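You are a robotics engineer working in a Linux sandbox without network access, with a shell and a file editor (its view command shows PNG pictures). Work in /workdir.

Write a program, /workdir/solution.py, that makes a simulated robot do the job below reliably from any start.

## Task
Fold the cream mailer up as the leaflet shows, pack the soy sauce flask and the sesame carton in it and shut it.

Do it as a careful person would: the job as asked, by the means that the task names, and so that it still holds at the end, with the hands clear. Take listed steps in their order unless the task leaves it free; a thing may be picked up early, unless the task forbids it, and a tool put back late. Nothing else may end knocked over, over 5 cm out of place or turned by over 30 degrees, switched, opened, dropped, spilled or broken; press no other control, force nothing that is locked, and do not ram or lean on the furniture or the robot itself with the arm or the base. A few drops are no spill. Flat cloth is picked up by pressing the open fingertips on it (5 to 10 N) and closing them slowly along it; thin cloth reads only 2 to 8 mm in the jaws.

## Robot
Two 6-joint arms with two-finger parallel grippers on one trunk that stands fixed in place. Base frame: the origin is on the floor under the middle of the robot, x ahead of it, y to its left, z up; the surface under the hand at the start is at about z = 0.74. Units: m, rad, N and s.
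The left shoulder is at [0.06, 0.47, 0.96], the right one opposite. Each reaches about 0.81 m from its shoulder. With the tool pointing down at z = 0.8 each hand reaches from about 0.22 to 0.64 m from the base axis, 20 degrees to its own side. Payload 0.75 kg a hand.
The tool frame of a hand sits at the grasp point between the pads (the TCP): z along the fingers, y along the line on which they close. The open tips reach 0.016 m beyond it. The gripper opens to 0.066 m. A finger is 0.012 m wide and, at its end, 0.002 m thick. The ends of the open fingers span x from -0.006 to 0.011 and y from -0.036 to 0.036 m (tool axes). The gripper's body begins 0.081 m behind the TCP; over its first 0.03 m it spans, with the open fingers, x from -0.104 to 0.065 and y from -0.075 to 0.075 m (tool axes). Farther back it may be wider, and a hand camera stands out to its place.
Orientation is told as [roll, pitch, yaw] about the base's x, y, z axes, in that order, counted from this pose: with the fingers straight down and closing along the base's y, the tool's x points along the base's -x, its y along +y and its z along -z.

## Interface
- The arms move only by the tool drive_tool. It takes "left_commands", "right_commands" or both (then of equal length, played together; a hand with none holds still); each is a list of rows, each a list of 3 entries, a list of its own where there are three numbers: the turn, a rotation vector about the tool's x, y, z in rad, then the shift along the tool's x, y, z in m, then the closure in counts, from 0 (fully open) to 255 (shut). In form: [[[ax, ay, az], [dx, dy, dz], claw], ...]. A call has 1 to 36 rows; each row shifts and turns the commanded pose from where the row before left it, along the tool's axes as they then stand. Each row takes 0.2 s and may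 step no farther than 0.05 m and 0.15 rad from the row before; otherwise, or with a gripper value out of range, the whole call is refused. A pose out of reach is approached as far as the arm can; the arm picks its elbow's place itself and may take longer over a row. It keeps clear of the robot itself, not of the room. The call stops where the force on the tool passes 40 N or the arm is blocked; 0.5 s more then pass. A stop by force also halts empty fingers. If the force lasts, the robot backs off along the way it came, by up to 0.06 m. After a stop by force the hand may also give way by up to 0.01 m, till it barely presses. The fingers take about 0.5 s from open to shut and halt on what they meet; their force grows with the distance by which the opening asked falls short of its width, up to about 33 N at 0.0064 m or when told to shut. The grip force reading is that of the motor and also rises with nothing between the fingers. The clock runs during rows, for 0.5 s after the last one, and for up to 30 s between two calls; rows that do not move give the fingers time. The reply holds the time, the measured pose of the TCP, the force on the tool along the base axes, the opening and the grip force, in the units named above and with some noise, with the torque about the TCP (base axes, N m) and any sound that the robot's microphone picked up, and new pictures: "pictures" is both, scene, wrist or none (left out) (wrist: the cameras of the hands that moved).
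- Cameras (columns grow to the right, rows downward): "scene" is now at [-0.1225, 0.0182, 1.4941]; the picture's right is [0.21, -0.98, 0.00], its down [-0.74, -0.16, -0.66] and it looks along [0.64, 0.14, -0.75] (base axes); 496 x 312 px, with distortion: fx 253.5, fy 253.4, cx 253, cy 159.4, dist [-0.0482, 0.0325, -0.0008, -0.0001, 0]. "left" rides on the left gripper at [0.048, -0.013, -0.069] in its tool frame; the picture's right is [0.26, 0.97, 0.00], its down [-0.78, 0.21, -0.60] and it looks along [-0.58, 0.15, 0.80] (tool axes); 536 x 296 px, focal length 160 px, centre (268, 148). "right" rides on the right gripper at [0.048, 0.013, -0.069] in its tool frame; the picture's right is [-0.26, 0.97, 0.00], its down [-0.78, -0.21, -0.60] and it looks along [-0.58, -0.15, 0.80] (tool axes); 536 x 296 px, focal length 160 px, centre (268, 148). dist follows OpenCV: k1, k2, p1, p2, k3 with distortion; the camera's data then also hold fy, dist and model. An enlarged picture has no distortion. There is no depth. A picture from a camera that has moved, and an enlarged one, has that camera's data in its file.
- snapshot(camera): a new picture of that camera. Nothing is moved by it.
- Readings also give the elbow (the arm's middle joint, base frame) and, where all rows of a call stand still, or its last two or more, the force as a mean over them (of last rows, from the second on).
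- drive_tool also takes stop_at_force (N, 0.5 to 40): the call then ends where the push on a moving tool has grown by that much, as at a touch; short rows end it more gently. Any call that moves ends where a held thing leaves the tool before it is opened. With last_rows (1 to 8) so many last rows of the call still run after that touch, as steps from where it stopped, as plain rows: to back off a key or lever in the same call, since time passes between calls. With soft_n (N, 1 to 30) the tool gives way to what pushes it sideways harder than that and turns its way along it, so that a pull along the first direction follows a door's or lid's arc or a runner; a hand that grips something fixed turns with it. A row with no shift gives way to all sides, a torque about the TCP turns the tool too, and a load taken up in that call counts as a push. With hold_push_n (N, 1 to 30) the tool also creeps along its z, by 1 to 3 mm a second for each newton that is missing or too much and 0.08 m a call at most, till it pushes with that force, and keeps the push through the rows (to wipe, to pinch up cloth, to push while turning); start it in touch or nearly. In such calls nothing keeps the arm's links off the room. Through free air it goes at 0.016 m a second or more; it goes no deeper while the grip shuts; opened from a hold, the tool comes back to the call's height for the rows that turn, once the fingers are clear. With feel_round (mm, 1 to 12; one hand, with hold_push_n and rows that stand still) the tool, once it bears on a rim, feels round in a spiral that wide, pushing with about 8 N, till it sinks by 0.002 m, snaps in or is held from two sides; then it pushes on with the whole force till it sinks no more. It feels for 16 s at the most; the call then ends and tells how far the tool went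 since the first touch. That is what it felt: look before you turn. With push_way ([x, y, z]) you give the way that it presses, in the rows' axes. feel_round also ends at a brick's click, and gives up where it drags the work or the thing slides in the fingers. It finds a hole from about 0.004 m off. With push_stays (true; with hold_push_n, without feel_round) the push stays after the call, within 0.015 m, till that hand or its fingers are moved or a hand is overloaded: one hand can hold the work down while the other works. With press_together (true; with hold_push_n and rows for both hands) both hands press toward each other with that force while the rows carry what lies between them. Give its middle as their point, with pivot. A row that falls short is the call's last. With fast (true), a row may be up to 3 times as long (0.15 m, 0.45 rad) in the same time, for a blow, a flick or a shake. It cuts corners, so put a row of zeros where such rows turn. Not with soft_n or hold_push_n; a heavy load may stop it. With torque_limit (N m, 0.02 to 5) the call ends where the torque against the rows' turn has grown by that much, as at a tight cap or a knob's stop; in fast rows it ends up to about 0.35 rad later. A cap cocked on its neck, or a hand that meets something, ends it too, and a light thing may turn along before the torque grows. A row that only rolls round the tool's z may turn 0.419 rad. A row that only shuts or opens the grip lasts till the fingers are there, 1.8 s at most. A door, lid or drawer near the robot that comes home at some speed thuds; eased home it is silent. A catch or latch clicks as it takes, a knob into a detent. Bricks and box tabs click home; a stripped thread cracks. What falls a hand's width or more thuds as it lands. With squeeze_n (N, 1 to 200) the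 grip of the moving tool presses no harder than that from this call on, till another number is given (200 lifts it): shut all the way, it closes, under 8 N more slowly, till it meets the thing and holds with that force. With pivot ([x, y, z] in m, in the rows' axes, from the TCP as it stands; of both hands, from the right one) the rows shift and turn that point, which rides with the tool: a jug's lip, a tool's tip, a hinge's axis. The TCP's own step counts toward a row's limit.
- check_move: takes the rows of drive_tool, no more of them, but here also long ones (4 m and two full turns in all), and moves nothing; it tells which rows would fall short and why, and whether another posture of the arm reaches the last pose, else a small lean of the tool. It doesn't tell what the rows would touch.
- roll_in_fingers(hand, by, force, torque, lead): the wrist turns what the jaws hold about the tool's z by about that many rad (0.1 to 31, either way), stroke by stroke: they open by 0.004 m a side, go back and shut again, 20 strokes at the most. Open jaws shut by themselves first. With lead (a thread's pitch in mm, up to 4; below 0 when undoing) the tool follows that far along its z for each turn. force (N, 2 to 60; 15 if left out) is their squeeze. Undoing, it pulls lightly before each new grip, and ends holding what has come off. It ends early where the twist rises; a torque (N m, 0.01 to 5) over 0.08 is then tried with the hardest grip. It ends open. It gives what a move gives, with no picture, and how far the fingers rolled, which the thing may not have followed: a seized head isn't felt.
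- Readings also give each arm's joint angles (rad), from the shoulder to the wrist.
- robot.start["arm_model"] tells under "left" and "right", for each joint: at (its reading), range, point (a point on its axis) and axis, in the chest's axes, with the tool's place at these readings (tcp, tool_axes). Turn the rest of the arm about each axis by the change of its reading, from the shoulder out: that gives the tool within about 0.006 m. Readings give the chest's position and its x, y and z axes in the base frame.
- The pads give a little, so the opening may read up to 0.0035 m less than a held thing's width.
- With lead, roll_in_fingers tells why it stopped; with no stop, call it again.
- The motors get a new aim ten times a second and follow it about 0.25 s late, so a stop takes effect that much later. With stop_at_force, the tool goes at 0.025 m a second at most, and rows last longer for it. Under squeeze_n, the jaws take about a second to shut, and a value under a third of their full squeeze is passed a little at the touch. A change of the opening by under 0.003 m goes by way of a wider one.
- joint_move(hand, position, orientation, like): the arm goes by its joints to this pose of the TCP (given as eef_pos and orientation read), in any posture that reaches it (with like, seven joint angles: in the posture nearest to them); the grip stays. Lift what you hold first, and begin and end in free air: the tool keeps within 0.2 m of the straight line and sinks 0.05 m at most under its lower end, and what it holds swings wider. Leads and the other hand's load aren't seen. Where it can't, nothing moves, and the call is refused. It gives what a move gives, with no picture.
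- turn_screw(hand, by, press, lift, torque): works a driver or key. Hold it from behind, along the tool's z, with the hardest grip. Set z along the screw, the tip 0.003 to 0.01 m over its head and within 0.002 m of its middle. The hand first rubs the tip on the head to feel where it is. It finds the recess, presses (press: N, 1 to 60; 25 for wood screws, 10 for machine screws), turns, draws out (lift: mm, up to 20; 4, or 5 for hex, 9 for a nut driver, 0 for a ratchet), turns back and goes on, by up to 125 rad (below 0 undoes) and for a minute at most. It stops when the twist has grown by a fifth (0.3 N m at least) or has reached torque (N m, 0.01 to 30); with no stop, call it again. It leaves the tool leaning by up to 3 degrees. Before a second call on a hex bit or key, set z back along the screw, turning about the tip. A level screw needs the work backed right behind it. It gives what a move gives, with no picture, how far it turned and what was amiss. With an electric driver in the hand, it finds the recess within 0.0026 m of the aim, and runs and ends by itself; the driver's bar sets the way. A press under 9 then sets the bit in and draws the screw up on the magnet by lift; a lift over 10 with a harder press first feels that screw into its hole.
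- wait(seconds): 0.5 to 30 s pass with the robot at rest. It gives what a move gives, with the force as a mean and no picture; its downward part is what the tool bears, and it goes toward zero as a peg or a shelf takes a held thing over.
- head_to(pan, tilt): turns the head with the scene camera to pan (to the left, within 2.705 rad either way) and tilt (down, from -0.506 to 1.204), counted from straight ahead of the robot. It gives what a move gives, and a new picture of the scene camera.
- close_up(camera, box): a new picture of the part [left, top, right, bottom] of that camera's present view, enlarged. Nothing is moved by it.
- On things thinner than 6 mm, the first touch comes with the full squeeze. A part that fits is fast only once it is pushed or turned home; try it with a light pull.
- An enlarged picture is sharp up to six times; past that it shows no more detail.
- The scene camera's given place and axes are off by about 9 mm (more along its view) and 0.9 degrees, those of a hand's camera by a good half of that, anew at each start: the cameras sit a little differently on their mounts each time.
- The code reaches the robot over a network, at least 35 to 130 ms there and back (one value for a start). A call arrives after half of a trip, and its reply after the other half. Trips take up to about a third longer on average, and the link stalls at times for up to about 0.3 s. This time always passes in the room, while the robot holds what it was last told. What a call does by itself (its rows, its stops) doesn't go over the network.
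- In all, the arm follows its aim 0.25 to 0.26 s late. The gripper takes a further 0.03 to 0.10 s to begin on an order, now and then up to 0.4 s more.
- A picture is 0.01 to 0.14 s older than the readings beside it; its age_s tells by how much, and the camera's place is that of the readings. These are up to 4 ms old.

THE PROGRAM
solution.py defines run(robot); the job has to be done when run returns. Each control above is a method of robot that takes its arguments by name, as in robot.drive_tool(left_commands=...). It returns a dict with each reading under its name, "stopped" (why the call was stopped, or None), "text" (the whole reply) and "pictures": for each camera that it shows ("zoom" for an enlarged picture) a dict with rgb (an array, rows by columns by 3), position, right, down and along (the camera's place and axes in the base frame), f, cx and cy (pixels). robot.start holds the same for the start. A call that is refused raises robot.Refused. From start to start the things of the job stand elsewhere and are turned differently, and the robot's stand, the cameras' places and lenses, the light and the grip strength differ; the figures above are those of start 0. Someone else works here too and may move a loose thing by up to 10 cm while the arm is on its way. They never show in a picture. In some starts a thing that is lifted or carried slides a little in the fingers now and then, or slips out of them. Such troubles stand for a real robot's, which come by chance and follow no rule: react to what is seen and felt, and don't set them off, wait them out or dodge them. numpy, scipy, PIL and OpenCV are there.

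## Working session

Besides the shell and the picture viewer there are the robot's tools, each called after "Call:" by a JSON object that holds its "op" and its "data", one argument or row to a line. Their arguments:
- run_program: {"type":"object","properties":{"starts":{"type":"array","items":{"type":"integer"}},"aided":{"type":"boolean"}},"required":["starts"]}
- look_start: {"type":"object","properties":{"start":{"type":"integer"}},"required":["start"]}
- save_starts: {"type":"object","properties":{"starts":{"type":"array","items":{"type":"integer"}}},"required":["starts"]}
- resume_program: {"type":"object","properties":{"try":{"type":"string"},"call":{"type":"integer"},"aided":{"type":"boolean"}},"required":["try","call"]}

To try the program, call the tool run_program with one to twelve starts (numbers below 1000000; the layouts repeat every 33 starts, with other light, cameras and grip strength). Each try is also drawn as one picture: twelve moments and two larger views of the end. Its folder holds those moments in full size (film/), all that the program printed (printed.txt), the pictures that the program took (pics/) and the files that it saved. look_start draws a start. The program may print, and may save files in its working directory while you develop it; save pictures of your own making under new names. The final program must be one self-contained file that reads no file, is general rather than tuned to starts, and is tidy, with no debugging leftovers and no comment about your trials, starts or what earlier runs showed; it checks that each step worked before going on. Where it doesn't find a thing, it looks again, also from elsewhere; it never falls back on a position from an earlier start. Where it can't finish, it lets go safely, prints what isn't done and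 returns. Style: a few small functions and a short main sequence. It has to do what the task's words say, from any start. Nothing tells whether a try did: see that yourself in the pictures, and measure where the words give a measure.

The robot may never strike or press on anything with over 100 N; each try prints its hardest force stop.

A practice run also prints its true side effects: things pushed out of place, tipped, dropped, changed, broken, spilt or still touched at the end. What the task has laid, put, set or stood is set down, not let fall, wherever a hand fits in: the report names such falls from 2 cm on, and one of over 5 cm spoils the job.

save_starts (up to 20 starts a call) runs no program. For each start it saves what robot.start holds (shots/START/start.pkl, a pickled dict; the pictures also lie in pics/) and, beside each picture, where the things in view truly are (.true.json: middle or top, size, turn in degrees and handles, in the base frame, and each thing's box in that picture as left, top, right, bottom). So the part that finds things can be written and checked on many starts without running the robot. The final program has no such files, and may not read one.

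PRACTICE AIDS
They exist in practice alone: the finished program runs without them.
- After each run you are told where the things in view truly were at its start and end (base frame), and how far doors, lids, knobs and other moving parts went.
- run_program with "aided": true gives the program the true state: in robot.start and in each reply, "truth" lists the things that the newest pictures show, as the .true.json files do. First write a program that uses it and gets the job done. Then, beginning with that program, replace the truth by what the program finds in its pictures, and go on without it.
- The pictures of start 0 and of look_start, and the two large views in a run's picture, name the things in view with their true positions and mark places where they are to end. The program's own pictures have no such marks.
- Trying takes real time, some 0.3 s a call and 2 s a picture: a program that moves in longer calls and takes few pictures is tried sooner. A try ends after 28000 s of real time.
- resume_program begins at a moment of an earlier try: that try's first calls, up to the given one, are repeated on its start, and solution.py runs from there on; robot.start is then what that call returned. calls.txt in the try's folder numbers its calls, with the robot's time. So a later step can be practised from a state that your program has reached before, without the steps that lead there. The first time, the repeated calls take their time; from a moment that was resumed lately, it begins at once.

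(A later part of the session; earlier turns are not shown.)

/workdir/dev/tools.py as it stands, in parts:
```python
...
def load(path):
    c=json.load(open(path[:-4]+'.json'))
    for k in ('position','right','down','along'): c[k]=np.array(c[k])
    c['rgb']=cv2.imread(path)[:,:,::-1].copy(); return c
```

```bash
cd /workdir; cat dev/vision.py dev/calib.py
```

```text
# ---------------------------------------------------------------- cameras

class Camera:
    """A picture with the pose and lens that it was taken with."""

    def __init__(self, picture, pose=None):
        self.rgb = picture['rgb']
        self.size = np.array(self.rgb.shape[1::-1])
        self.focal = np.array([picture['f'], picture.get('fy', picture['f'])])
        self.centre = np.array([picture['cx'], picture['cy']])
        self.dist = picture.get('dist')
        axes = np.column_stack([picture['right'], picture['down'], picture['along']])
        self.pose = frame(Rotation.from_matrix(axes).as_matrix(), picture['position']) if pose is None else pose

    def project(self, points, pose=None):
        pose = self.pose if pose is None else pose
        d = (np.asarray(points, float) - pose[:3, 3]) @ pose[:3, :3]
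        xy = d[..., :2] / np.maximum(d[..., 2:], 0.01)
        if self.dist is not None:
            r2 = np.minimum((xy ** 2).sum(-1, keepdims=True), 3)
            xy = xy * (1 + self.dist[0] * r2 + self.dist[1] * r2 ** 2)
        return xy * self.focal + self.centre

    def sees(self, pixels, margin=3):
        return np.all((pixels > margin) & (pixels < self.size - 1 - margin), -1)

    def sample(self, pixels):
        return cv2.remap(self.rgb.astype(np.float32), np.float32(pixels), None, cv2.INTER_LINEAR)


def find_edges(camera, pose, points, tangents, outward, reach):
    """Where the card's bright edge lies near each model point: pixels, their normals, and which were found."""
    pixels = camera.project(points, pose)
    along = camera.project(points + 0.001 * tangents, pose) - pixels
    normals = along[:, ::-1] * (-1, 1) / np.maximum(np.linalg.norm(along, axis=1, keepdims=True), 1e-9)
    normals *= np.sign(((camera.project(points + 0.001 * outward, pose) - pixels) * normals).sum(1, keepdims=True))
    steps = np.arange(-reach - 3, reach + 3.01, 0.5)
    colours = camera.sample(pixels[:, None] + steps[None, :, None] * normals[:, None])
    drop = cv2.GaussianBlur(colours[:, :-2, 2] - colours[:, 2:, 2], (5, 1), 1.0)
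    k, i = drop[:, 5:-5].argmax(1) + 5, np.arange(len(points))
    before, peak, after = drop[i, k - 1], drop[i, k], drop[i, k + 1]
    offset = steps[k + 1] + 0.5 * np.clip(0.5 * (before - after) / np.minimum(before - 2 * peak + after, -1e-6), -1, 1)
    found = pixels + offset[:, None] * normals
    beyond = colours[i, np.minimum(k + 7, len(steps) - 1)].max(1)
    return found, normals, (peak > 10) & (beyond > 45) & camera.sees(found)


def flat_rim(T):
    """The flat blank's edge points, their tangents and outward normals, for the mailer pose T."""
    points = apply(T, [(*p, CARD) for _, p, _ in RIM])
    outward = np.array([(*n, 0) for _, _, n in RIM]) @ T[:3, :3].T
    return points, np.cross(UP, outward), outward


def fit_rim(cameras, model, x, spread, reaches):
    """Adjust the parameters x so that the model's edges lie on those in the pictures.

    model(x) gives, for each picture, the camera's pose and the edge points, tangents and normals.
    Returns x and, for each picture, how many points fit."""
    origin = np.array(x, float)
    for reach in reaches:
        found = [find_edges(c, *m, reach) for c, m in zip(cameras, model(x))]

        def misses(x):
            return [((c.project(m[1][ok], m[0]) - pixels[ok]) * normals[ok]).sum(1)
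                    for c, m, (pixels, normals, ok) in zip(cameras, model(x), found)]

        def costs(x):
            miss = np.concatenate(misses(x)) / (reach / 5)
            return np.r_[np.sign(miss) * np.sqrt(np.log1p(miss ** 2)), (x - origin) / spread]

        x = least_squares(costs, x, x_scale=spread, max_nfev=8).x
    return x, [int((np.abs(m) < 0.8).sum()) for m in misses(x)]


def nudged(pose, x):
    return frame(turn(x[3:6]) @ pose[:3, :3], pose[:3, 3] + x[:3])


def locate_camera(camera, mailer):
    """The pose of a hand camera that sees the flat blank, and how many edge points fit it."""
    rim, best = flat_rim(mailer), (0, camera.pose)
    for guess in np.r_[np.zeros((1, 3)), 0.06 * np.eye(3), -0.06 * np.eye(3)]:
        x, (count,) = fit_rim([camera], lambda x: [(nudged(camera.pose, x), *rim)], np.r_[0, 0, 0, guess],
                              np.array([0.01] * 3 + [0.04] * 3), (20, 12, 8, 5, 3, 2))
        if count > best[0]:
            best = count, nudged(camera.pose, x)
    return best


# ---------------------------------------------------------------- finding the blank, calibrating

def top_view(camera, corner, size, pixel, height):
    """The picture laid out on a level plane: rows run along x, columns along y, from `corner`."""
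    x, y = np.meshgrid(*(c + np.arange(0, s, pixel) for c, s in zip(corner, size)), indexing='ij')
    pixels = camera.project(np.dstack([x, y, np.full_like(x, height)]))
    return camera.sample(pixels), camera.sees(pixels, 0)


def search_blank(camera, pixel=0.004, radius=0.34):
    """The flat blank's best rough pose in a wide picture."""
    corner = np.array([-0.2, -0.8])
    view, seen = top_view(camera, corner, (1.3, 1.7), pixel, TABLE + CARD)
    bright = np.log(np.maximum(view[..., 2], 0.45 * np.percentile(view[seen][:, 2], 97)))
    best = -np.inf, None
    for heading in np.radians(np.arange(-90, 91, 2)):
        points, _, outward = flat_rim(planar(radius, radius, heading))
        kernel = np.zeros((int(2 * radius / pixel),) * 2, np.float32)
        for sign in (1, -1):
            np.add.at(kernel, tuple(np.round((points - sign * 0.006 * outward)[:, :2] / pixel).astype(int).T), sign)
        score = cv2.matchTemplate(np.float32(bright), kernel, cv2.TM_CCORR)
        if score.max() > best[0]:
            best = score.max(), planar(*(corner + radius + pixel * np.array(np.unravel_index(score.argmax(), score.shape))), heading)
    return best[1]


def heading_of(T):
    return np.arctan2(T[1, 0], T[0, 0])


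def zoom(rig, name, wide, points, margin=4):
    """An enlarged picture of the points, by the camera that took `wide`."""
    pixels = wide.project(points)
    low, high = pixels.min(0) - margin, pixels.max(0) + margin
    size = np.minimum(wide.size * max(((high - low) / wide.size).max(), 1 / 6), wide.size)
    low = np.clip((low + high - size) / 2, 0, wide.size - size)
    return Camera(rig.robot.close_up(camera=name, box=np.r_[low, low + size].astype(int).tolist())['pictures']['zoom'], wide.pose)


def find_blank(rig):
    """Aim the head at the blank and find its pose. It then serves to correct the scene camera's tilt and height."""
    wide = Camera(rig.robot.snapshot(camera='scene')['pictures']['scene'])
    mailer = search_blank(wide)
    d = mailer[:3, 3] - (0, 0.1, 0) - wide.pose[:3, 3]
    wide = Camera(rig.robot.head_to(pan=float(np.arctan2(d[1], d[0])), tilt=float(np.arctan2(-d[2], np.hypot(d[0], d[1]))))['pictures']['scene'])
    mailer = search_blank(wide)
    x, _ = fit_rim([wide], lambda x: [(wide.pose, *flat_rim(planar(*x)))], np.r_[mailer[:2, 3], heading_of(mailer)],
                   np.array([0.01, 0.01, 0.03]), (5, 3, 2))
    mailer = planar(*x)
    rim = flat_rim(mailer)
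    close = zoom(rig, 'scene', wide, rim[0])
    x, (count,) = fit_rim([close], lambda x: [(nudged(wide.pose, x), *rim)], np.zeros(6), np.array([0.01] * 3 + [0.02] * 3), (8, 5, 3, 2))
    print('blank', mailer[:2, 3], np.degrees(heading_of(mailer)), count, x)
    if count < 0.5 * len(RIM):
        raise Failed('the flat mailer was not found')
    wide.pose = nudged(wide.pose, x)
    rig.scene = wide
    return mailer


def viewpoints(arm, mailer):
    """Varied poses from which the hand's camera sees the blank."""
    centre = mailer[:3, 3]
    toward = unit((centre - arm.shoulder) * (1, 1, 0))
    across = np.cross(UP, toward)
    for lean, sway, roll, height in ((0.1, 0, 0, 0.10), (0.2, 0.5, -1.2, 0.07), (0.0, -0.5, 1.2, 0.07), (0.5, 0.45, 1.5, 0.07),
                                     (0.5, -0.45, -1.5, 0.07), (-0.2, 0, 0.7, 0.13), (0.35, 0, -0.5, 0.06)):
        along = unit(np.tan(lean) * toward + np.tan(sway) * across - UP)
        T = tool(centre + height * UP + 0.04 * toward, along, rz(roll) @ -toward)
        while not arm.postures(shifted(T, 0.03 * toward)):
            T = shifted(T, -0.01 * toward)
        yield T


def calibrate(rig, arm, mailer):
    """Find the arm's joint zeros and its camera's seat from pictures of the flat blank."""
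    views = []
    for T in viewpoints(arm, mailer):
        rig.jump(arm, T, max(arm.postures(T), key=lambda q: q[4]))
        camera = Camera(rig.robot.snapshot(camera=arm.name)['pictures'][arm.name])
        count, pose = locate_camera(camera, mailer)
        print(arm.name, np.degrees(arm.q).round(), count)
        if count > 60:
            views.append((arm.q, camera, pose))
    if len(views) < 4:
        raise Failed(f'the {arm.name} hand does not see the mailer')
    spread = np.r_[np.radians([1.5, 1, 1, 4, 2, 4]), [0.01] * 3, [0.004] * 3, [0.01] * 3]

    def costs(errors):
        misses = [np.linalg.inv(pose) @ arm.camera_at(q, errors) for q, _, pose in views]
        return np.concatenate([np.r_[m[:3, 3] / 0.0006, rotvec(m[:3, :3]) / 0.003] for m in misses] + [errors / spread])

    fit = least_squares(costs, np.zeros(15), x_scale=spread, loss='soft_l1')
    arm.errors = fit.x
    arm.aim = arm.pose
    print(np.degrees(fit.x[:6]), fit.x[6:12] * 1000, np.degrees(fit.x[12:]), np.sqrt(np.mean(fit.fun[:-15] ** 2)))


def park(rig, arm):
    T = tool((0.30, 0.45 * arm.side, 1.0), -UP, (-1, 0, 0))
    rig.jump(arm, T, max(arm.postures(T), key=lambda q: q[4]))
```

```bash
cd /workdir; cat dev/dry.py dev/maps.py dev/geo.py; cat /tmp/m.py; python3 - <<'E'
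import pickle, numpy as np
L=pickle.load(open('dev/layouts.pkl','rb'))
print(L[1].keys())
for k,v in L[1].items(): print(k, v)
E
```

```text
"offline dry run of solution.py: kinematics only.  python3 dev/dry.py"
import sys,pickle,json,glob,itertools
import numpy as np
src=open('/workdir/solution.py').read()
exec(src)
TRACE=[]; CLOCK=[0.0]; TAG=['']
_t=Arm.target
def target(self,T,o,p):
    r=_t(self,T,o,p)
    q=self.posture(T)
    if TRACE and TRACE[-1][0]==self.name and np.abs(q-TRACE[-1][3]).max()>0.45: print('!! fast joint',TAG[0],self.name,np.degrees(q).round())
    TRACE.append((self.name,T,o,q,TAG[0])); return r
Arm.target=target
def play(self,rows,**kw):
    self.heard='click'; n=max(len(r) for r in rows.values()); CLOCK[0]+=0.2*n+0.6*np.ceil(n/36)
    for a in rows:
        for t in rows[a]:
            r=a.row(*t)
            if np.linalg.norm(r[0])>0.15 or np.linalg.norm(r[1])>0.05: print('!! long row',TAG[0],a.name,np.linalg.norm(r[0]),np.linalg.norm(r[1]))
        a.q=a.posture(a.aim); a.width=a.opening+0.003
Rig.play=play
def jump(self,arm,T,posture=None):
    arm.q=arm.posture(T) if posture is None else posture; arm.command=arm.q; arm.aim=T; CLOCK[0]+=2.5
Rig.jump=jump
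class Fake:
    start={'t':0,'text':''}
    def close_up(self,**k): return None
    def wait(self,seconds): CLOCK[0]+=seconds
def show(rig,M,label='',**k):
    TAG[0]=label; print('  %.0fs'%CLOCK[0],label,*[np.degrees(a.q).round().astype(int) for a in rig.arms]); return None
def look(rig,M,label=''):
    show(rig,M,label); rig.angles={n:80 for n in PANELS}; return M
def true_pose(rep): return np.eye(4)
def dump(*a,**k): pass
def true_item(rig,n): return frame(rz(np.radians(124)),(0.405,-0.341,0.748))
Arm.read=lambda s,r:None
run(Fake())
print('time',CLOCK[0])
corners=np.array(list(itertools.product((-0.028,0.028),(-0.075,0.075),(-0.097,-0.125)))+list(itertools.product((-0.104,),(-0.024,0.024),(-0.1,-0.15)))+list(itertools.product((0.065,),(-0.03,0.03),(-0.083,-0.115)))+list(itertools.product((-0.035,0.035),(-0.035,0.035),(-0.24,))))
seen=set()
for n,T,o,q,tag in TRACE:
    P=apply(T,corners)
    if P[:,2].min()<TABLE+0.006 and (tag,n,'t') not in seen: seen.add((tag,n,'t')); print('!! table',tag,n,P[:,2].min()-TABLE)
    if ((P[:,0]<0.19)&(P[:,2]<0.845)).any() and (tag,n,'p') not in seen: seen.add((tag,n,'p')); print('!! platform',tag,n)
exec(open('/workdir/dev/geo.py').read())
exec(open('/workdir/dev/fold.py').read())
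SH={'left':np.array([0.06,0.47,0.96]),'right':np.array([0.06,-0.47,0.96])}
def ease(side,T):
    "margin in deg-like units"
    sh=SH[side]; qs=inverse(sh,T)
    if not qs: return -9,'r'
    q=qs[0]; span=np.linalg.norm(T[:3,3]-T[:3,2]*WRIST_TO_TIP-sh)
    lim=np.degrees(np.minimum(q-LOW,HIGH-q))
    c=[(np.degrees(q[4])-10,'s'),((0.596-span)*1000,'r')]+[(l,str(i)) for i,l in enumerate(lim)]
    return min(c)
def table(needs,xs=np.arange(0.32,0.47,0.03),ys=np.arange(0.10,0.29,0.03),hs=(-30,-20,-10,0,10,20,30)):
    print('      '+' | '.join(('h=%d'%h).center(5*len(ys)-1) for h in hs)); print('      '+' | '.join(' '.join('%4.2f'%y for y in ys) for h in hs))
    for x in xs[::-1]:
        row=[]
        for h in hs:
            r=[]
            for y in ys:
                M=planar(x,y,np.radians(h)); e=min((*ease(s,M@T),s[0].upper()) for s,T in needs)
                r.append('%2d%s%s'%(e[0],e[2],e[1]) if e[0]>0 else '  %s%s'%(e[2].lower(),e[1]))
            row.append(' '.join(r))
        print('%.2f  '%x+' | '.join(row))
I=np.eye(4)
def rollkeys(s): return [(s,roll_grip(s,*a)[0]) for a in ((34,14),(66,22),(91,50),(91,95),(89,125),(89,145))]+[(s,wall_grip(I,s,0.04,0.02)[0]),(s,wall_grip(I,s,0.01,0.02)[0])]
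def earkeys(s,B=I): return [(s,B@ear_push(s,e,80,a)) for e in('back','front') for a in(-28,20,70,110,155)]
exec(open('/workdir/dev/lib.py').read())
from scipy.spatial import ConvexHull
import itertools
def box(x,y,z): return np.array(list(itertools.product(x,y,z)),float)
def pieces(width, side=1):
    P={}
    for n,s in (('f+',1),('f-',-1)):
        w=width/2
        P[n]=np.array([(x,s*(w+d),0) for x in(-0.006,0.006) for d in(0,0.002)]+[(x,s*(w+d),-0.09) for x in(-0.026,0.026) for d in(0,0.036)])
    P['rail']=box((-0.028,0.028),(-0.075,0.075),(-0.097,-0.125))
    P['motor']=box((-0.03,0.03),(-0.035,0.035),(-0.125,-0.24))
    P['d405']=box((-0.104,-0.028),(-0.024,0.024),(-0.10,-0.15))
    P['cam']=box((0.028,0.065),(-0.013*side-0.016,-0.013*side+0.016),(-0.083,-0.115))
    return P
_c={}
def hulls(width,side):
    k=(round(width,3),side)
    if k not in _c: _c[k]={n:(p,np.unique(ConvexHull(p).equations.round(6),axis=0)) for n,p in pieces(*k).items()}
    return _c[k]
GRID={}
for n,(_,_,_,o) in PANELS.items():
    o=np.array(o); lo,hi=o.min(0),o.max(0)
    g=[(x,y) for x in np.arange(lo[0],hi[0],0.005) for y in np.arange(lo[1],hi[1],0.005) if within(o,(x,y))]
    for a,b in zip(o,np.roll(o,-1,0)):
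        g+=[a+t*(b-a) for t in np.linspace(0,1,2+int(np.linalg.norm(b-a)/0.003))]
    GRID[n]=np.c_[np.array(g),np.full(len(g),CARD/2)]
def clear(T,width,angles,side=1,limit=0.008):
    "T in mailer frame -> {(piece,panel): mm} under limit"
    F=folded(angles); inv=np.linalg.inv(T); out={}
    for pn,(p,eq) in hulls(width,side).items():
        z=apply(T,p)[:,2].min()
        if z<limit: out[pn+'/table']=round(z*1000)
        for n,g in GRID.items():
            q=apply(inv@F[n],g); d=(q@eq[:,:3].T+eq[:,3]).max(1).min()-CARD/2
            if d<limit: out[pn+'/'+n]=round(d*1000)
    return out
def render(angles,hands,eye=(-0.5,0.45,0.5),at=(0,0.03,0.06),f=700,size=(420,340),label=''):
    z=unit(np.array(at)-eye); x=unit(np.cross(z,UP)); y=np.cross(z,x); R=np.c_[x,y,z]
    W,H=size; img=np.full((H,W,3),(110,140,170),np.uint8); zb=np.full((H,W),9.0)
    uu,vv=np.meshgrid((np.arange(W)-W/2)/f,(np.arange(H)-H/2)/f)
    def poly(P,col,edge=True):
        d=(P-eye)@R; uv=np.round(d[:,:2]/d[:,2:]*f+(W/2,H/2)).astype(np.int32)
        n=sum(np.cross(d[i]-d[0],d[i+1]-d[0]) for i in range(1,len(d)-1)); n=unit(n)
        m=np.zeros((H,W),np.uint8); cv2.fillPoly(m,[uv],1)
        if edge: cv2.polylines(m,[uv],True,2)
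        dep=(n@d[0])/(n[0]*uu+n[1]*vv+n[2]+1e-9); dep=np.clip(dep,d[:,2].min(),d[:,2].max())
        ok=(m>0)&(dep<zb); zb[ok]=dep[ok]
        img[ok]=np.array(col)*(0.55+0.45*abs(n@unit((0.3,0.6,0.7)))); img[ok&(m==2)]=40
    F=folded(angles)
    for n,p in PANELS.items(): poly(apply(F[n],[(*q,CARD/2) for q in p[3]]),(215,240,250))
    for T,w,side in hands:
        for pn,p in pieces(w,side).items():
            h=ConvexHull(p)
            for s in h.simplices: poly(apply(T,p[s]),(200,120,90) if side>0 else (90,120,220),False)
    cv2.putText(img,label,(3,14),0,0.45,(0,0,0),1)
    return img
def sheet(ims,cols=3,out='/tmp/a.png'):
    ims=list(ims)+[ims[0]*0]*(-len(ims)%cols)
    cv2.imwrite(out,np.vstack([np.hstack(ims[i:i+cols]) for i in range(0,len(ims),cols)]))
def overlay(img,cam,T,w,side,col=(0,255,0)):
    for pn,p in pieces(w,side).items():
        uv=cam.project(apply(T,p)); cv2.polylines(img,[cv2.convexHull(np.int32(np.round(uv)))],True,col,1)
exec(open('/workdir/dev/maps.py').read())
exec(open('/workdir/dev/pack.py').read())
LAY=pickle.load(open('/workdir/dev/layouts.pkl','rb'))
def worst(M,needs): 
    e=min((*ease(s,M@T),s[0].upper()) for s,T in needs); return '%3d%s%s'%(e[0],e[2],e[1])
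def bite(x): return [('left',straddle(x,0.095,0.1494,0.05,t)) for t in (0,54)]+[('left',shifted(straddle(x,0.095,0.1524,OPEN,0),0.07*UP))]
def pinch(end,walls,slant=40): return [('left',ear_pinch(end,w,slant)) for w in walls]
def reachin(end,slant=40): return [('left',shifted(ear_pinch(end,0,slant),(0,0.045,z))) for z in (0,0.05)]
for n,l in LAY.items():
    m=l['cream mailer']; M=planar(*m['centre'][:2],np.radians(m['yaw']+90))
    print(n,m['centre'][:2],m['yaw']+90,'bite',worst(M,bite(0.09)),'slants',[worst(M,reachin('back',s)+pinch('back',(0,30,60),s)) for s in (40,30,20,10,1)])
kw=dict(xs=np.arange(0.34,0.50,0.03),ys=np.arange(0.12,0.31,0.03),hs=(-35,-25,-15,-5,5))
print('B'); table(pinch('back',(90,130,165))+bite(-0.09)+reachin('front')+pinch('front',(0,30,60)),**kw)
print('L left'); table(pinch('front',(90,130,165))+earkeys('left')+rollkeys('left')+[('left',panel_grip('left',*a)) for a in ((10,0,20),(50,4,16),(90,8,12))],**kw)
print('L right'); table([('right',B@lid_grip('right',w,-12)) for w in (76,104) for B in (I,tilted(I,'left',10))]+[('right',tool((0, -0.19, CARD), lean(22, 90), (0, -1, 0)))],**kw)
kw=dict(xs=np.arange(0.30,0.45,0.025),ys=np.arange(0.02,0.2,0.025),hs=(-15,-5,5,15,25))
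up=frame(p=(0,0,LIFT))
print('R'); table(earkeys('right',up)+rollkeys('right')+[('right',up@roll_grip('right',-5,0)[0]),('left',up@wall_grip(I,'left',0.01,0.02)[0])],**kw)
T=frame(ry(np.radians(-6)), (0.003, 0, 0.014)) @ ITEM_GRIP
print('put'); table([('right',T),('right',shifted(T,(-0.018,0,0.08)))],**kw)
print('close'); table([('left',lid_grip('left',88,0)),('left',flap_grip(0)),('left',flap_grip(130))]+[(s,wing_grip(I,s,a)[0]) for s in SIDES for a in(-35,90,175)]+[('left',tuck_grip(I,*a)[0]) for a in((-4,45),(35,56),(51,112),(68,108),(92,90,-5))]+[('right',tool((-0.033, -0.092, 0.071), lean(62, 90), UP))],**kw)
dict_keys(['cream mailer', 'soy sauce flask', 'cream mailer inside', 'sesame carton', 'cream mailer front wall', 'cream mailer right outer wall', 'cream mailer back wall', 'cream mailer right front ear', 'cream mailer right wall top', 'cream mailer right back ear', 'cream mailer left outer wall', 'cream mailer left front ear', 'yellow board', 'cream mailer left back ear', 'cream mailer right inner wall', 'cream mailer left wall top'])
cream mailer {'name': 'cream mailer', 'centre': [0.362, 0.128, 0.741], 'size': [0.196, 0.118, 0.003], 'yaw': -91.0, 'tilt': 0, 'foot_top_z': [0.74, 0.743], 'box': [181, 185, 229, 215]}
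soy sauce flask {'name': 'soy sauce flask', 'centre': [0.405, -0.341, 0.759], 'size': [0.05, 0.119, 0.022], 'yaw': 124.0, 'tilt': 0, 'foot_top_z': [0.748, 0.77], 'box': [293, 164, 318, 183]}
cream mailer inside {'name': 'cream mailer inside', 'top': [0.366, 0.128, 0.743], 'size': [0.152, 0.091], 'yaw': -91.0}
sesame carton {'name': 'sesame carton', 'centre': [0.357, -0.268, 0.758], 'size': [0.052, 0.085, 0.02], 'yaw': 117.0, 'tilt': 0, 'foot_top_z': [0.748, 0.768], 'box': [284, 175, 306, 195]}
cream mailer front wall {'name': 'cream mailer front wall', 'centre': [0.269, 0.129, 0.741], 'moves': 'turns', 'axis': [0.01, 1.0, 0.0], 'pivot': [0.303, 0.129, 0.741], 'now': 0.0, 'shut_open': [90.0, 0.0], 'box': [181, 208, 230, 231]}
cream mailer right outer wall {'name': 'cream mailer right outer wall', 'centre': [0.36, -0.004, 0.741], 'moves': 'turns', 'axis': [-1.0, 0.01, 0.0], 'pivot': [0.361, 0.03, 0.741], 'now': -0.0, 'shut_open': [90.0, 0.0], 'box': [227, 183, 246, 208]}
cream mailer back wall {'name': 'cream mailer back wall', 'centre': [0.454, 0.127, 0.741], 'moves': 'turns', 'axis': [-0.01, -1.0, 0.0], 'pivot': [0.421, 0.128, 0.741], 'now': -0.0, 'shut_open': [90.0, 0.0], 'box': [185, 174, 227, 191]}
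cream mailer right front ear {'name': 'cream mailer right front ear', 'centre': [0.269, 0.008, 0.741], 'handles': [[0.273, -0.013, 0.741]], 'moves': 'turns', 'axis': [-1.0, 0.01, 0.0], 'pivot': [0.268, 0.034, 0.741], 'now': -0.0, 'shut_open': [90.0, 0.0], 'box': [228, 207, 243, 223]}
cream mailer right wall top {'name': 'cream mailer right wall top', 'centre': [0.36, -0.041, 0.741], 'moves': 'turns', 'axis': [-1.0, 0.01, 0.0], 'pivot': [0.36, -0.037, 0.741], 'now': 0.0, 'shut_open': [90.0, 0.0], 'box': [242, 183, 246, 205]}
cream mailer right back ear {'name': 'cream mailer right back ear', 'centre': [0.452, 0.006, 0.741], 'handles': [[0.448, -0.015, 0.741]], 'moves': 'turns', 'axis': [-1.0, 0.01, 0.0], 'pivot': [0.454, 0.032, 0.741], 'now': 0.0, 'shut_open': [90.0, 0.0], 'box': [226, 173, 238, 185]}
cream mailer left outer wall {'name': 'cream mailer left outer wall', 'centre': [0.363, 0.26, 0.741], 'moves': 'turns', 'axis': [1.0, -0.01, 0.0], 'pivot': [0.363, 0.226, 0.741], 'now': -0.0, 'shut_open': [90.0, 0.0], 'box': [165, 191, 184, 218]}
cream mailer left front ear {'name': 'cream mailer left front ear', 'centre': [0.272, 0.25, 0.741], 'handles': [[0.276, 0.271, 0.741]], 'moves': 'turns', 'axis': [1.0, -0.01, 0.0], 'pivot': [0.269, 0.224, 0.741], 'now': -0.0, 'shut_open': [90.0, 0.0], 'box': [168, 215, 183, 231]}
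yellow board {'name': 'yellow board', 'centre': [0.384, -0.304, 0.744], 'size': [0.17, 0.17, 0.008], 'yaw': 121.0, 'tilt': 0, 'foot_top_z': [0.74, 0.748], 'box': [274, 161, 325, 204]}
cream mailer left back ear {'name': 'cream mailer left back ear', 'centre': [0.454, 0.249, 0.741], 'handles': [[0.45, 0.269, 0.741]], 'moves': 'turns', 'axis': [1.0, -0.01, 0.0], 'pivot': [0.456, 0.222, 0.741], 'now': 0.0, 'shut_open': [90.0, 0.0], 'box': [172, 180, 185, 192]}
cream mailer right inner wall {'name': 'cream mailer right inner wall', 'centre': [0.36, -0.077, 0.741], 'handles': [[0.36, -0.102, 0.741]], 'moves': 'turns', 'axis': [-1.0, 0.01, 0.0], 'pivot': [0.36, -0.044, 0.741], 'now': 0.0, 'shut_open': [90.0, 0.0], 'box': [243, 182, 261, 205]}
cream mailer left wall top {'name': 'cream mailer left wall top', 'centre': [0.363, 0.297, 0.741], 'moves': 'turns', 'axis': [1.0, -0.01, 0.0], 'pivot': [0.363, 0.293, 0.741], 'now': 0.0, 'shut_open': [90.0, 0.0], 'box': [164, 194, 169, 217]}
```

View /workdir/start0/pics/000_scene.png

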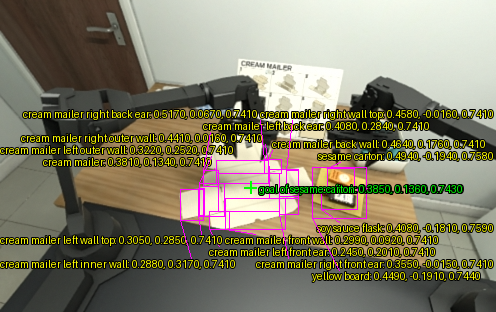

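```bash
cd /workdir; python3 - <<'E'
import pickle, numpy as np
L=pickle.load(open('dev/layouts.pkl','rb'))
names=set()
for n,l in L.items():
    m=l['cream mailer']; b=l.get('yellow board'); f=l.get('soy sauce flask'); c=l.get('sesame carton')
    print(n,'M',m['centre'][:2],m['yaw']+90,'| B',b and (b['centre'][:2],b['yaw']),'| F',f and (f['centre'][:2],f['yaw']),'| C',c and (c['centre'][:2],c['yaw']), [k for k in l if not k.startswith('cream mailer') and k not in('yellow board','soy sauce flask','sesame carton')])
E
cat runs/054_start1/printed.txt | cut -c1-250 | tail -70; ls runs | tail -5; ls shots/1 shots/1/pics
```

```text
0 M [0.381, 0.134] 27.0 | B ([0.449, -0.191], -10.0) | F ([0.408, -0.181], -7.0) | C ([0.494, -0.194], -14.0) []
1 M [0.362, 0.128] -1.0 | B ([0.384, -0.304], 121.0) | F ([0.405, -0.341], 124.0) | C ([0.357, -0.268], 117.0) []
2 M [0.372, 0.175] 28.0 | B ([0.394, -0.242], 96.0) | F ([0.397, -0.285], 99.0) | C ([0.385, -0.199], 92.0) []
3 M [0.301, 0.162] -11.0 | B None | F ([0.358, -0.365], 99.0) | C ([0.346, -0.279], 92.0) []
4 M [0.374, 0.215] 18.0 | B ([0.427, -0.233], -162.0) | F ([0.468, -0.222], -159.0) | C ([0.387, -0.251], -166.0) []
5 M [0.373, 0.225] 15.0 | B ([0.419, -0.14], -129.0) | F ([0.447, -0.108], -126.0) | C ([0.395, -0.178], -133.0) []
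6 M [0.353, 0.266] 25.0 | B ([0.338, -0.17], -116.0) | F ([0.357, -0.133], -113.0) | C ([0.323, -0.212], -120.0) []
7 M [0.321, 0.211] -17.0 | B None | F ([0.392, -0.279], -145.0) | C ([0.32, -0.327], -152.0) []
8 M [0.331, 0.117] 5.0 | B ([0.422, -0.321], -23.0) | F ([0.384, -0.302], -20.0) | C ([0.464, -0.334], -27.0) []
9 M [0.471, 0.287] 26.0 | B ([0.577, -0.224], -175.0) | F ([0.619, -0.222], -172.0) | C ([0.533, -0.233], -179.0) []
10 M [0.368, 0.177] 10.0 | B None | F ([0.444, -0.21], -160.0) | C ([0.362, -0.239], -167.0) []
11 M [0.345, 0.142] 21.0 | B ([0.332, -0.264], 88.0) | F ([0.33, -0.306], 91.0) | C ([0.329, -0.22], 84.0) []
12 M [0.297, 0.103] 15.0 | B ([0.38, -0.269], -179.0) | F ([0.422, -0.269], -176.0) | C ([0.336, -0.274], 177.0) []
13 M [0.347, 0.24] -25.0 | B ([0.402, -0.236], -13.0) | F ([0.36, -0.224], -10.0) | C ([0.446, -0.241], -17.0) []
14 M [0.274, 0.127] -20.0 | B None | F ([0.352, -0.257], -13.0) | C ([0.437, -0.278], -20.0) []
15 M [0.319, 0.122] 28.0 | B None | F ([0.431, -0.308], 77.0) | C ([0.452, -0.224], 70.0) []
16 M [0.359, 0.13] 19.0 | B None | F ([0.403, -0.256], 170.0) | C ([0.317, -0.24], 163.0) []
17 M [0.361, 0.155] 27.0 | B ([0.352, -0.305], 79.0) | F ([0.342, -0.347], 82.0) | C ([0.356, -0.261], 75.0) []
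18 M [0.337, 0.267] -12.0 | B ([0.39, -0.093], 162.0) | F ([0.431, -0.107], 165.0) | C ([0.347, -0.084], 158.0) []
19 M [0.28, 0.176] -13.0 | B ([0.366, -0.214], 116.0) | F ([0.383, -0.254], 119.0) | C ([0.342, -0.177], 112.0) []
0 start |  @322,111,741 34/0 Lwing=12 Rwing=104 Rtop=84 Router=90 Rinner=95 Rbe=90 Rfe=90 Lbe=90 Ltop=82 tuck flap=64 Louter=90 | L [ 49 180 157] R [  48 -179  157]
1 pinned |  @322,111,741 34/0 Rtop=84 Rfe=90 Router=90 Rinner=95 Rbe=90 Rwing=104 Lwing=12 front=84 back=86 tuck flap=64 Lbe=90 | L [139 150 157] R [-31 -94  69] stops so far: 1, the hardest at 40 N
2 pinned |  @322,111,741 34/0 Rtop=84 Rfe=90 Router=90 Rinner=95 Rbe=90 Rwing=104 Lwing=12 front=84 back=86 tuck flap=64 Lbe=90 | L [139 150 157] R [-31 -94  69] stops so far: 1, the hardest at 40 N
3 astride |  @322,111,741 34/0 Rtop=84 Rfe=90 tuck flap=64 Router=90 Rinner=95 Rbe=90 Rwing=104 Lwing=12 front=84 back=86 Ltop=82 | L [ 75   5 178] R [-31 -94  69] stops so far: 1, the hardest at 40 N
4 leaning |  @315,110,741 38/0 tuck flap=65 Rtop=84 Rfe=90 Rwing=103 Router=90 lid=36 Rinner=95 Rbe=90 Lwing=8 front=84 Ltop=87 back=91 | L [-19   1 149] R [-30 -93  68] stops so far: 1, the hardest at 40 N
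-1.5
5 tuck 42 85 |  @313,110,741 39/0 tuck flap=94 Rtop=84 Rwing=103 Rfe=90 lid=40 Router=90 Rinner=95 Rbe=90 front=84 Ltop=88 back=91 | L [-26   1 131] R [-30 -93  68] stops so far: 1, the hardest at 40 N
0.0514 0.0522 -1.0
STOP stopped in row 1 (left hand): the held thing left the tool; the commanded pose is now the measured one
6 tuck 51 112 |  @315,111,741 38/0 tuck flap=111 Rtop=84 Rwing=103 Rfe=90 lid=50 Router=90 Rinner=95 Rbe=90 front=84 Ltop=92 back=91 | L [-30  -1 114] R [-30 -93  68] stops so far: 1, the hardest at 40 N
0.0408 0.0405 0.6
7 tuck 60 112 |  @315,111,741 38/0 tuck flap=115 Rtop=84 Rwing=103 Rfe=90 lid=58 Router=90 Rinner=95 Rbe=90 front=84 Ltop=92 Lwing=-6 back=91 | L [-33  -1 101] R [-29 -93  68] stops so far: 1, the hardest at 40 N
0.0408 0.0405 1.0
8 tuck 68 108 |  @320,113,741 35/0 tuck flap=110 Rtop=84 Rwing=103 Rfe=90 lid=67 Router=90 Rinner=95 front=84 Rbe=90 Ltop=92 Lfe=90 back=91 | L [-35  -2  88] R [-29 -93  68] stops so far: 1, the hardest at 40 N
0.0427 0.0424 0.9
9 let go |  @320,113,741 35/0 tuck flap=100 Rtop=84 Rwing=103 Rfe=90 lid=68 Router=90 Rinner=95 front=84 Rbe=90 Ltop=92 Lfe=90 Linner=87 | L [-43  -1  87] R [-29 -92  68] stops so far: 1, the hardest at 40 N
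10 unpinned |  @319,113,741 35/0 tuck flap=99 lid=74 front=84 Rtop=84 Rwing=103 Rfe=90 Router=90 Rinner=95 Ltop=92 Lfe=90 Rbe=90 Linner=87 | L [-48  -1  84] R [ -34 -141   96] stops so far: 1, the hardest at 40 N
11 pressed |  @316,110,741 36/0 tuck flap=90 lid=89 front=84 Rtop=84 Rfe=90 Router=90 Rinner=95 Rwing=103 Ltop=92 Lfe=90 Rbe=90 Linner=87 | L [-54  -1  75] R [ -35 -141   96] stops so far: 1, the hardest at 40 N
12 shut |  @316,111,741 36/0 Rtop=84 Rfe=90 Router=90 Rinner=95 Rwing=103 Rbe=90 lid=87 tuck flap=92 front=84 Lwing=-27 Ltop=92 Lfe=90 | L [-55  -1 188] R [ -35 -141   98] stops so far: 1, the hardest at 40 N
13 shut |  @316,111,741 36/0 Rtop=84 Rfe=90 Router=90 Rwing=103 Rinner=95 Rbe=90 lid=87 tuck flap=92 front=84 Lwing=-27 Ltop=92 Lfe=90 | L [-50  -4 188] R [ -34 -144   98] stops so far: 1, the hardest at 40 N
050_start1
051_start1
052_start1
053_start1
054_start1
shots/1:
pics
start.pkl

shots/1/pics:
000_left.json
000_left.png
000_left.true.json
000_right.json
000_right.png
000_right.true.json
000_scene.json
000_scene.png
000_scene.true.json
```

```bash
cd /workdir; python3 - <<'E'
import cv2, numpy as np, glob
ims=[]
for n in range(20):
    f=sorted(glob.glob(f'shots/{n}/pics/*scene*.png'))[0]
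    im=cv2.imread(f); cv2.putText(im,str(n),(5,20),0,0.7,(0,0,255),2); ims.append(im)
cv2.imwrite('/tmp/a.png',np.vstack([np.hstack(ims[i:i+4]) for i in range(0,20,4)]))
E
```

```text
(no output)
```

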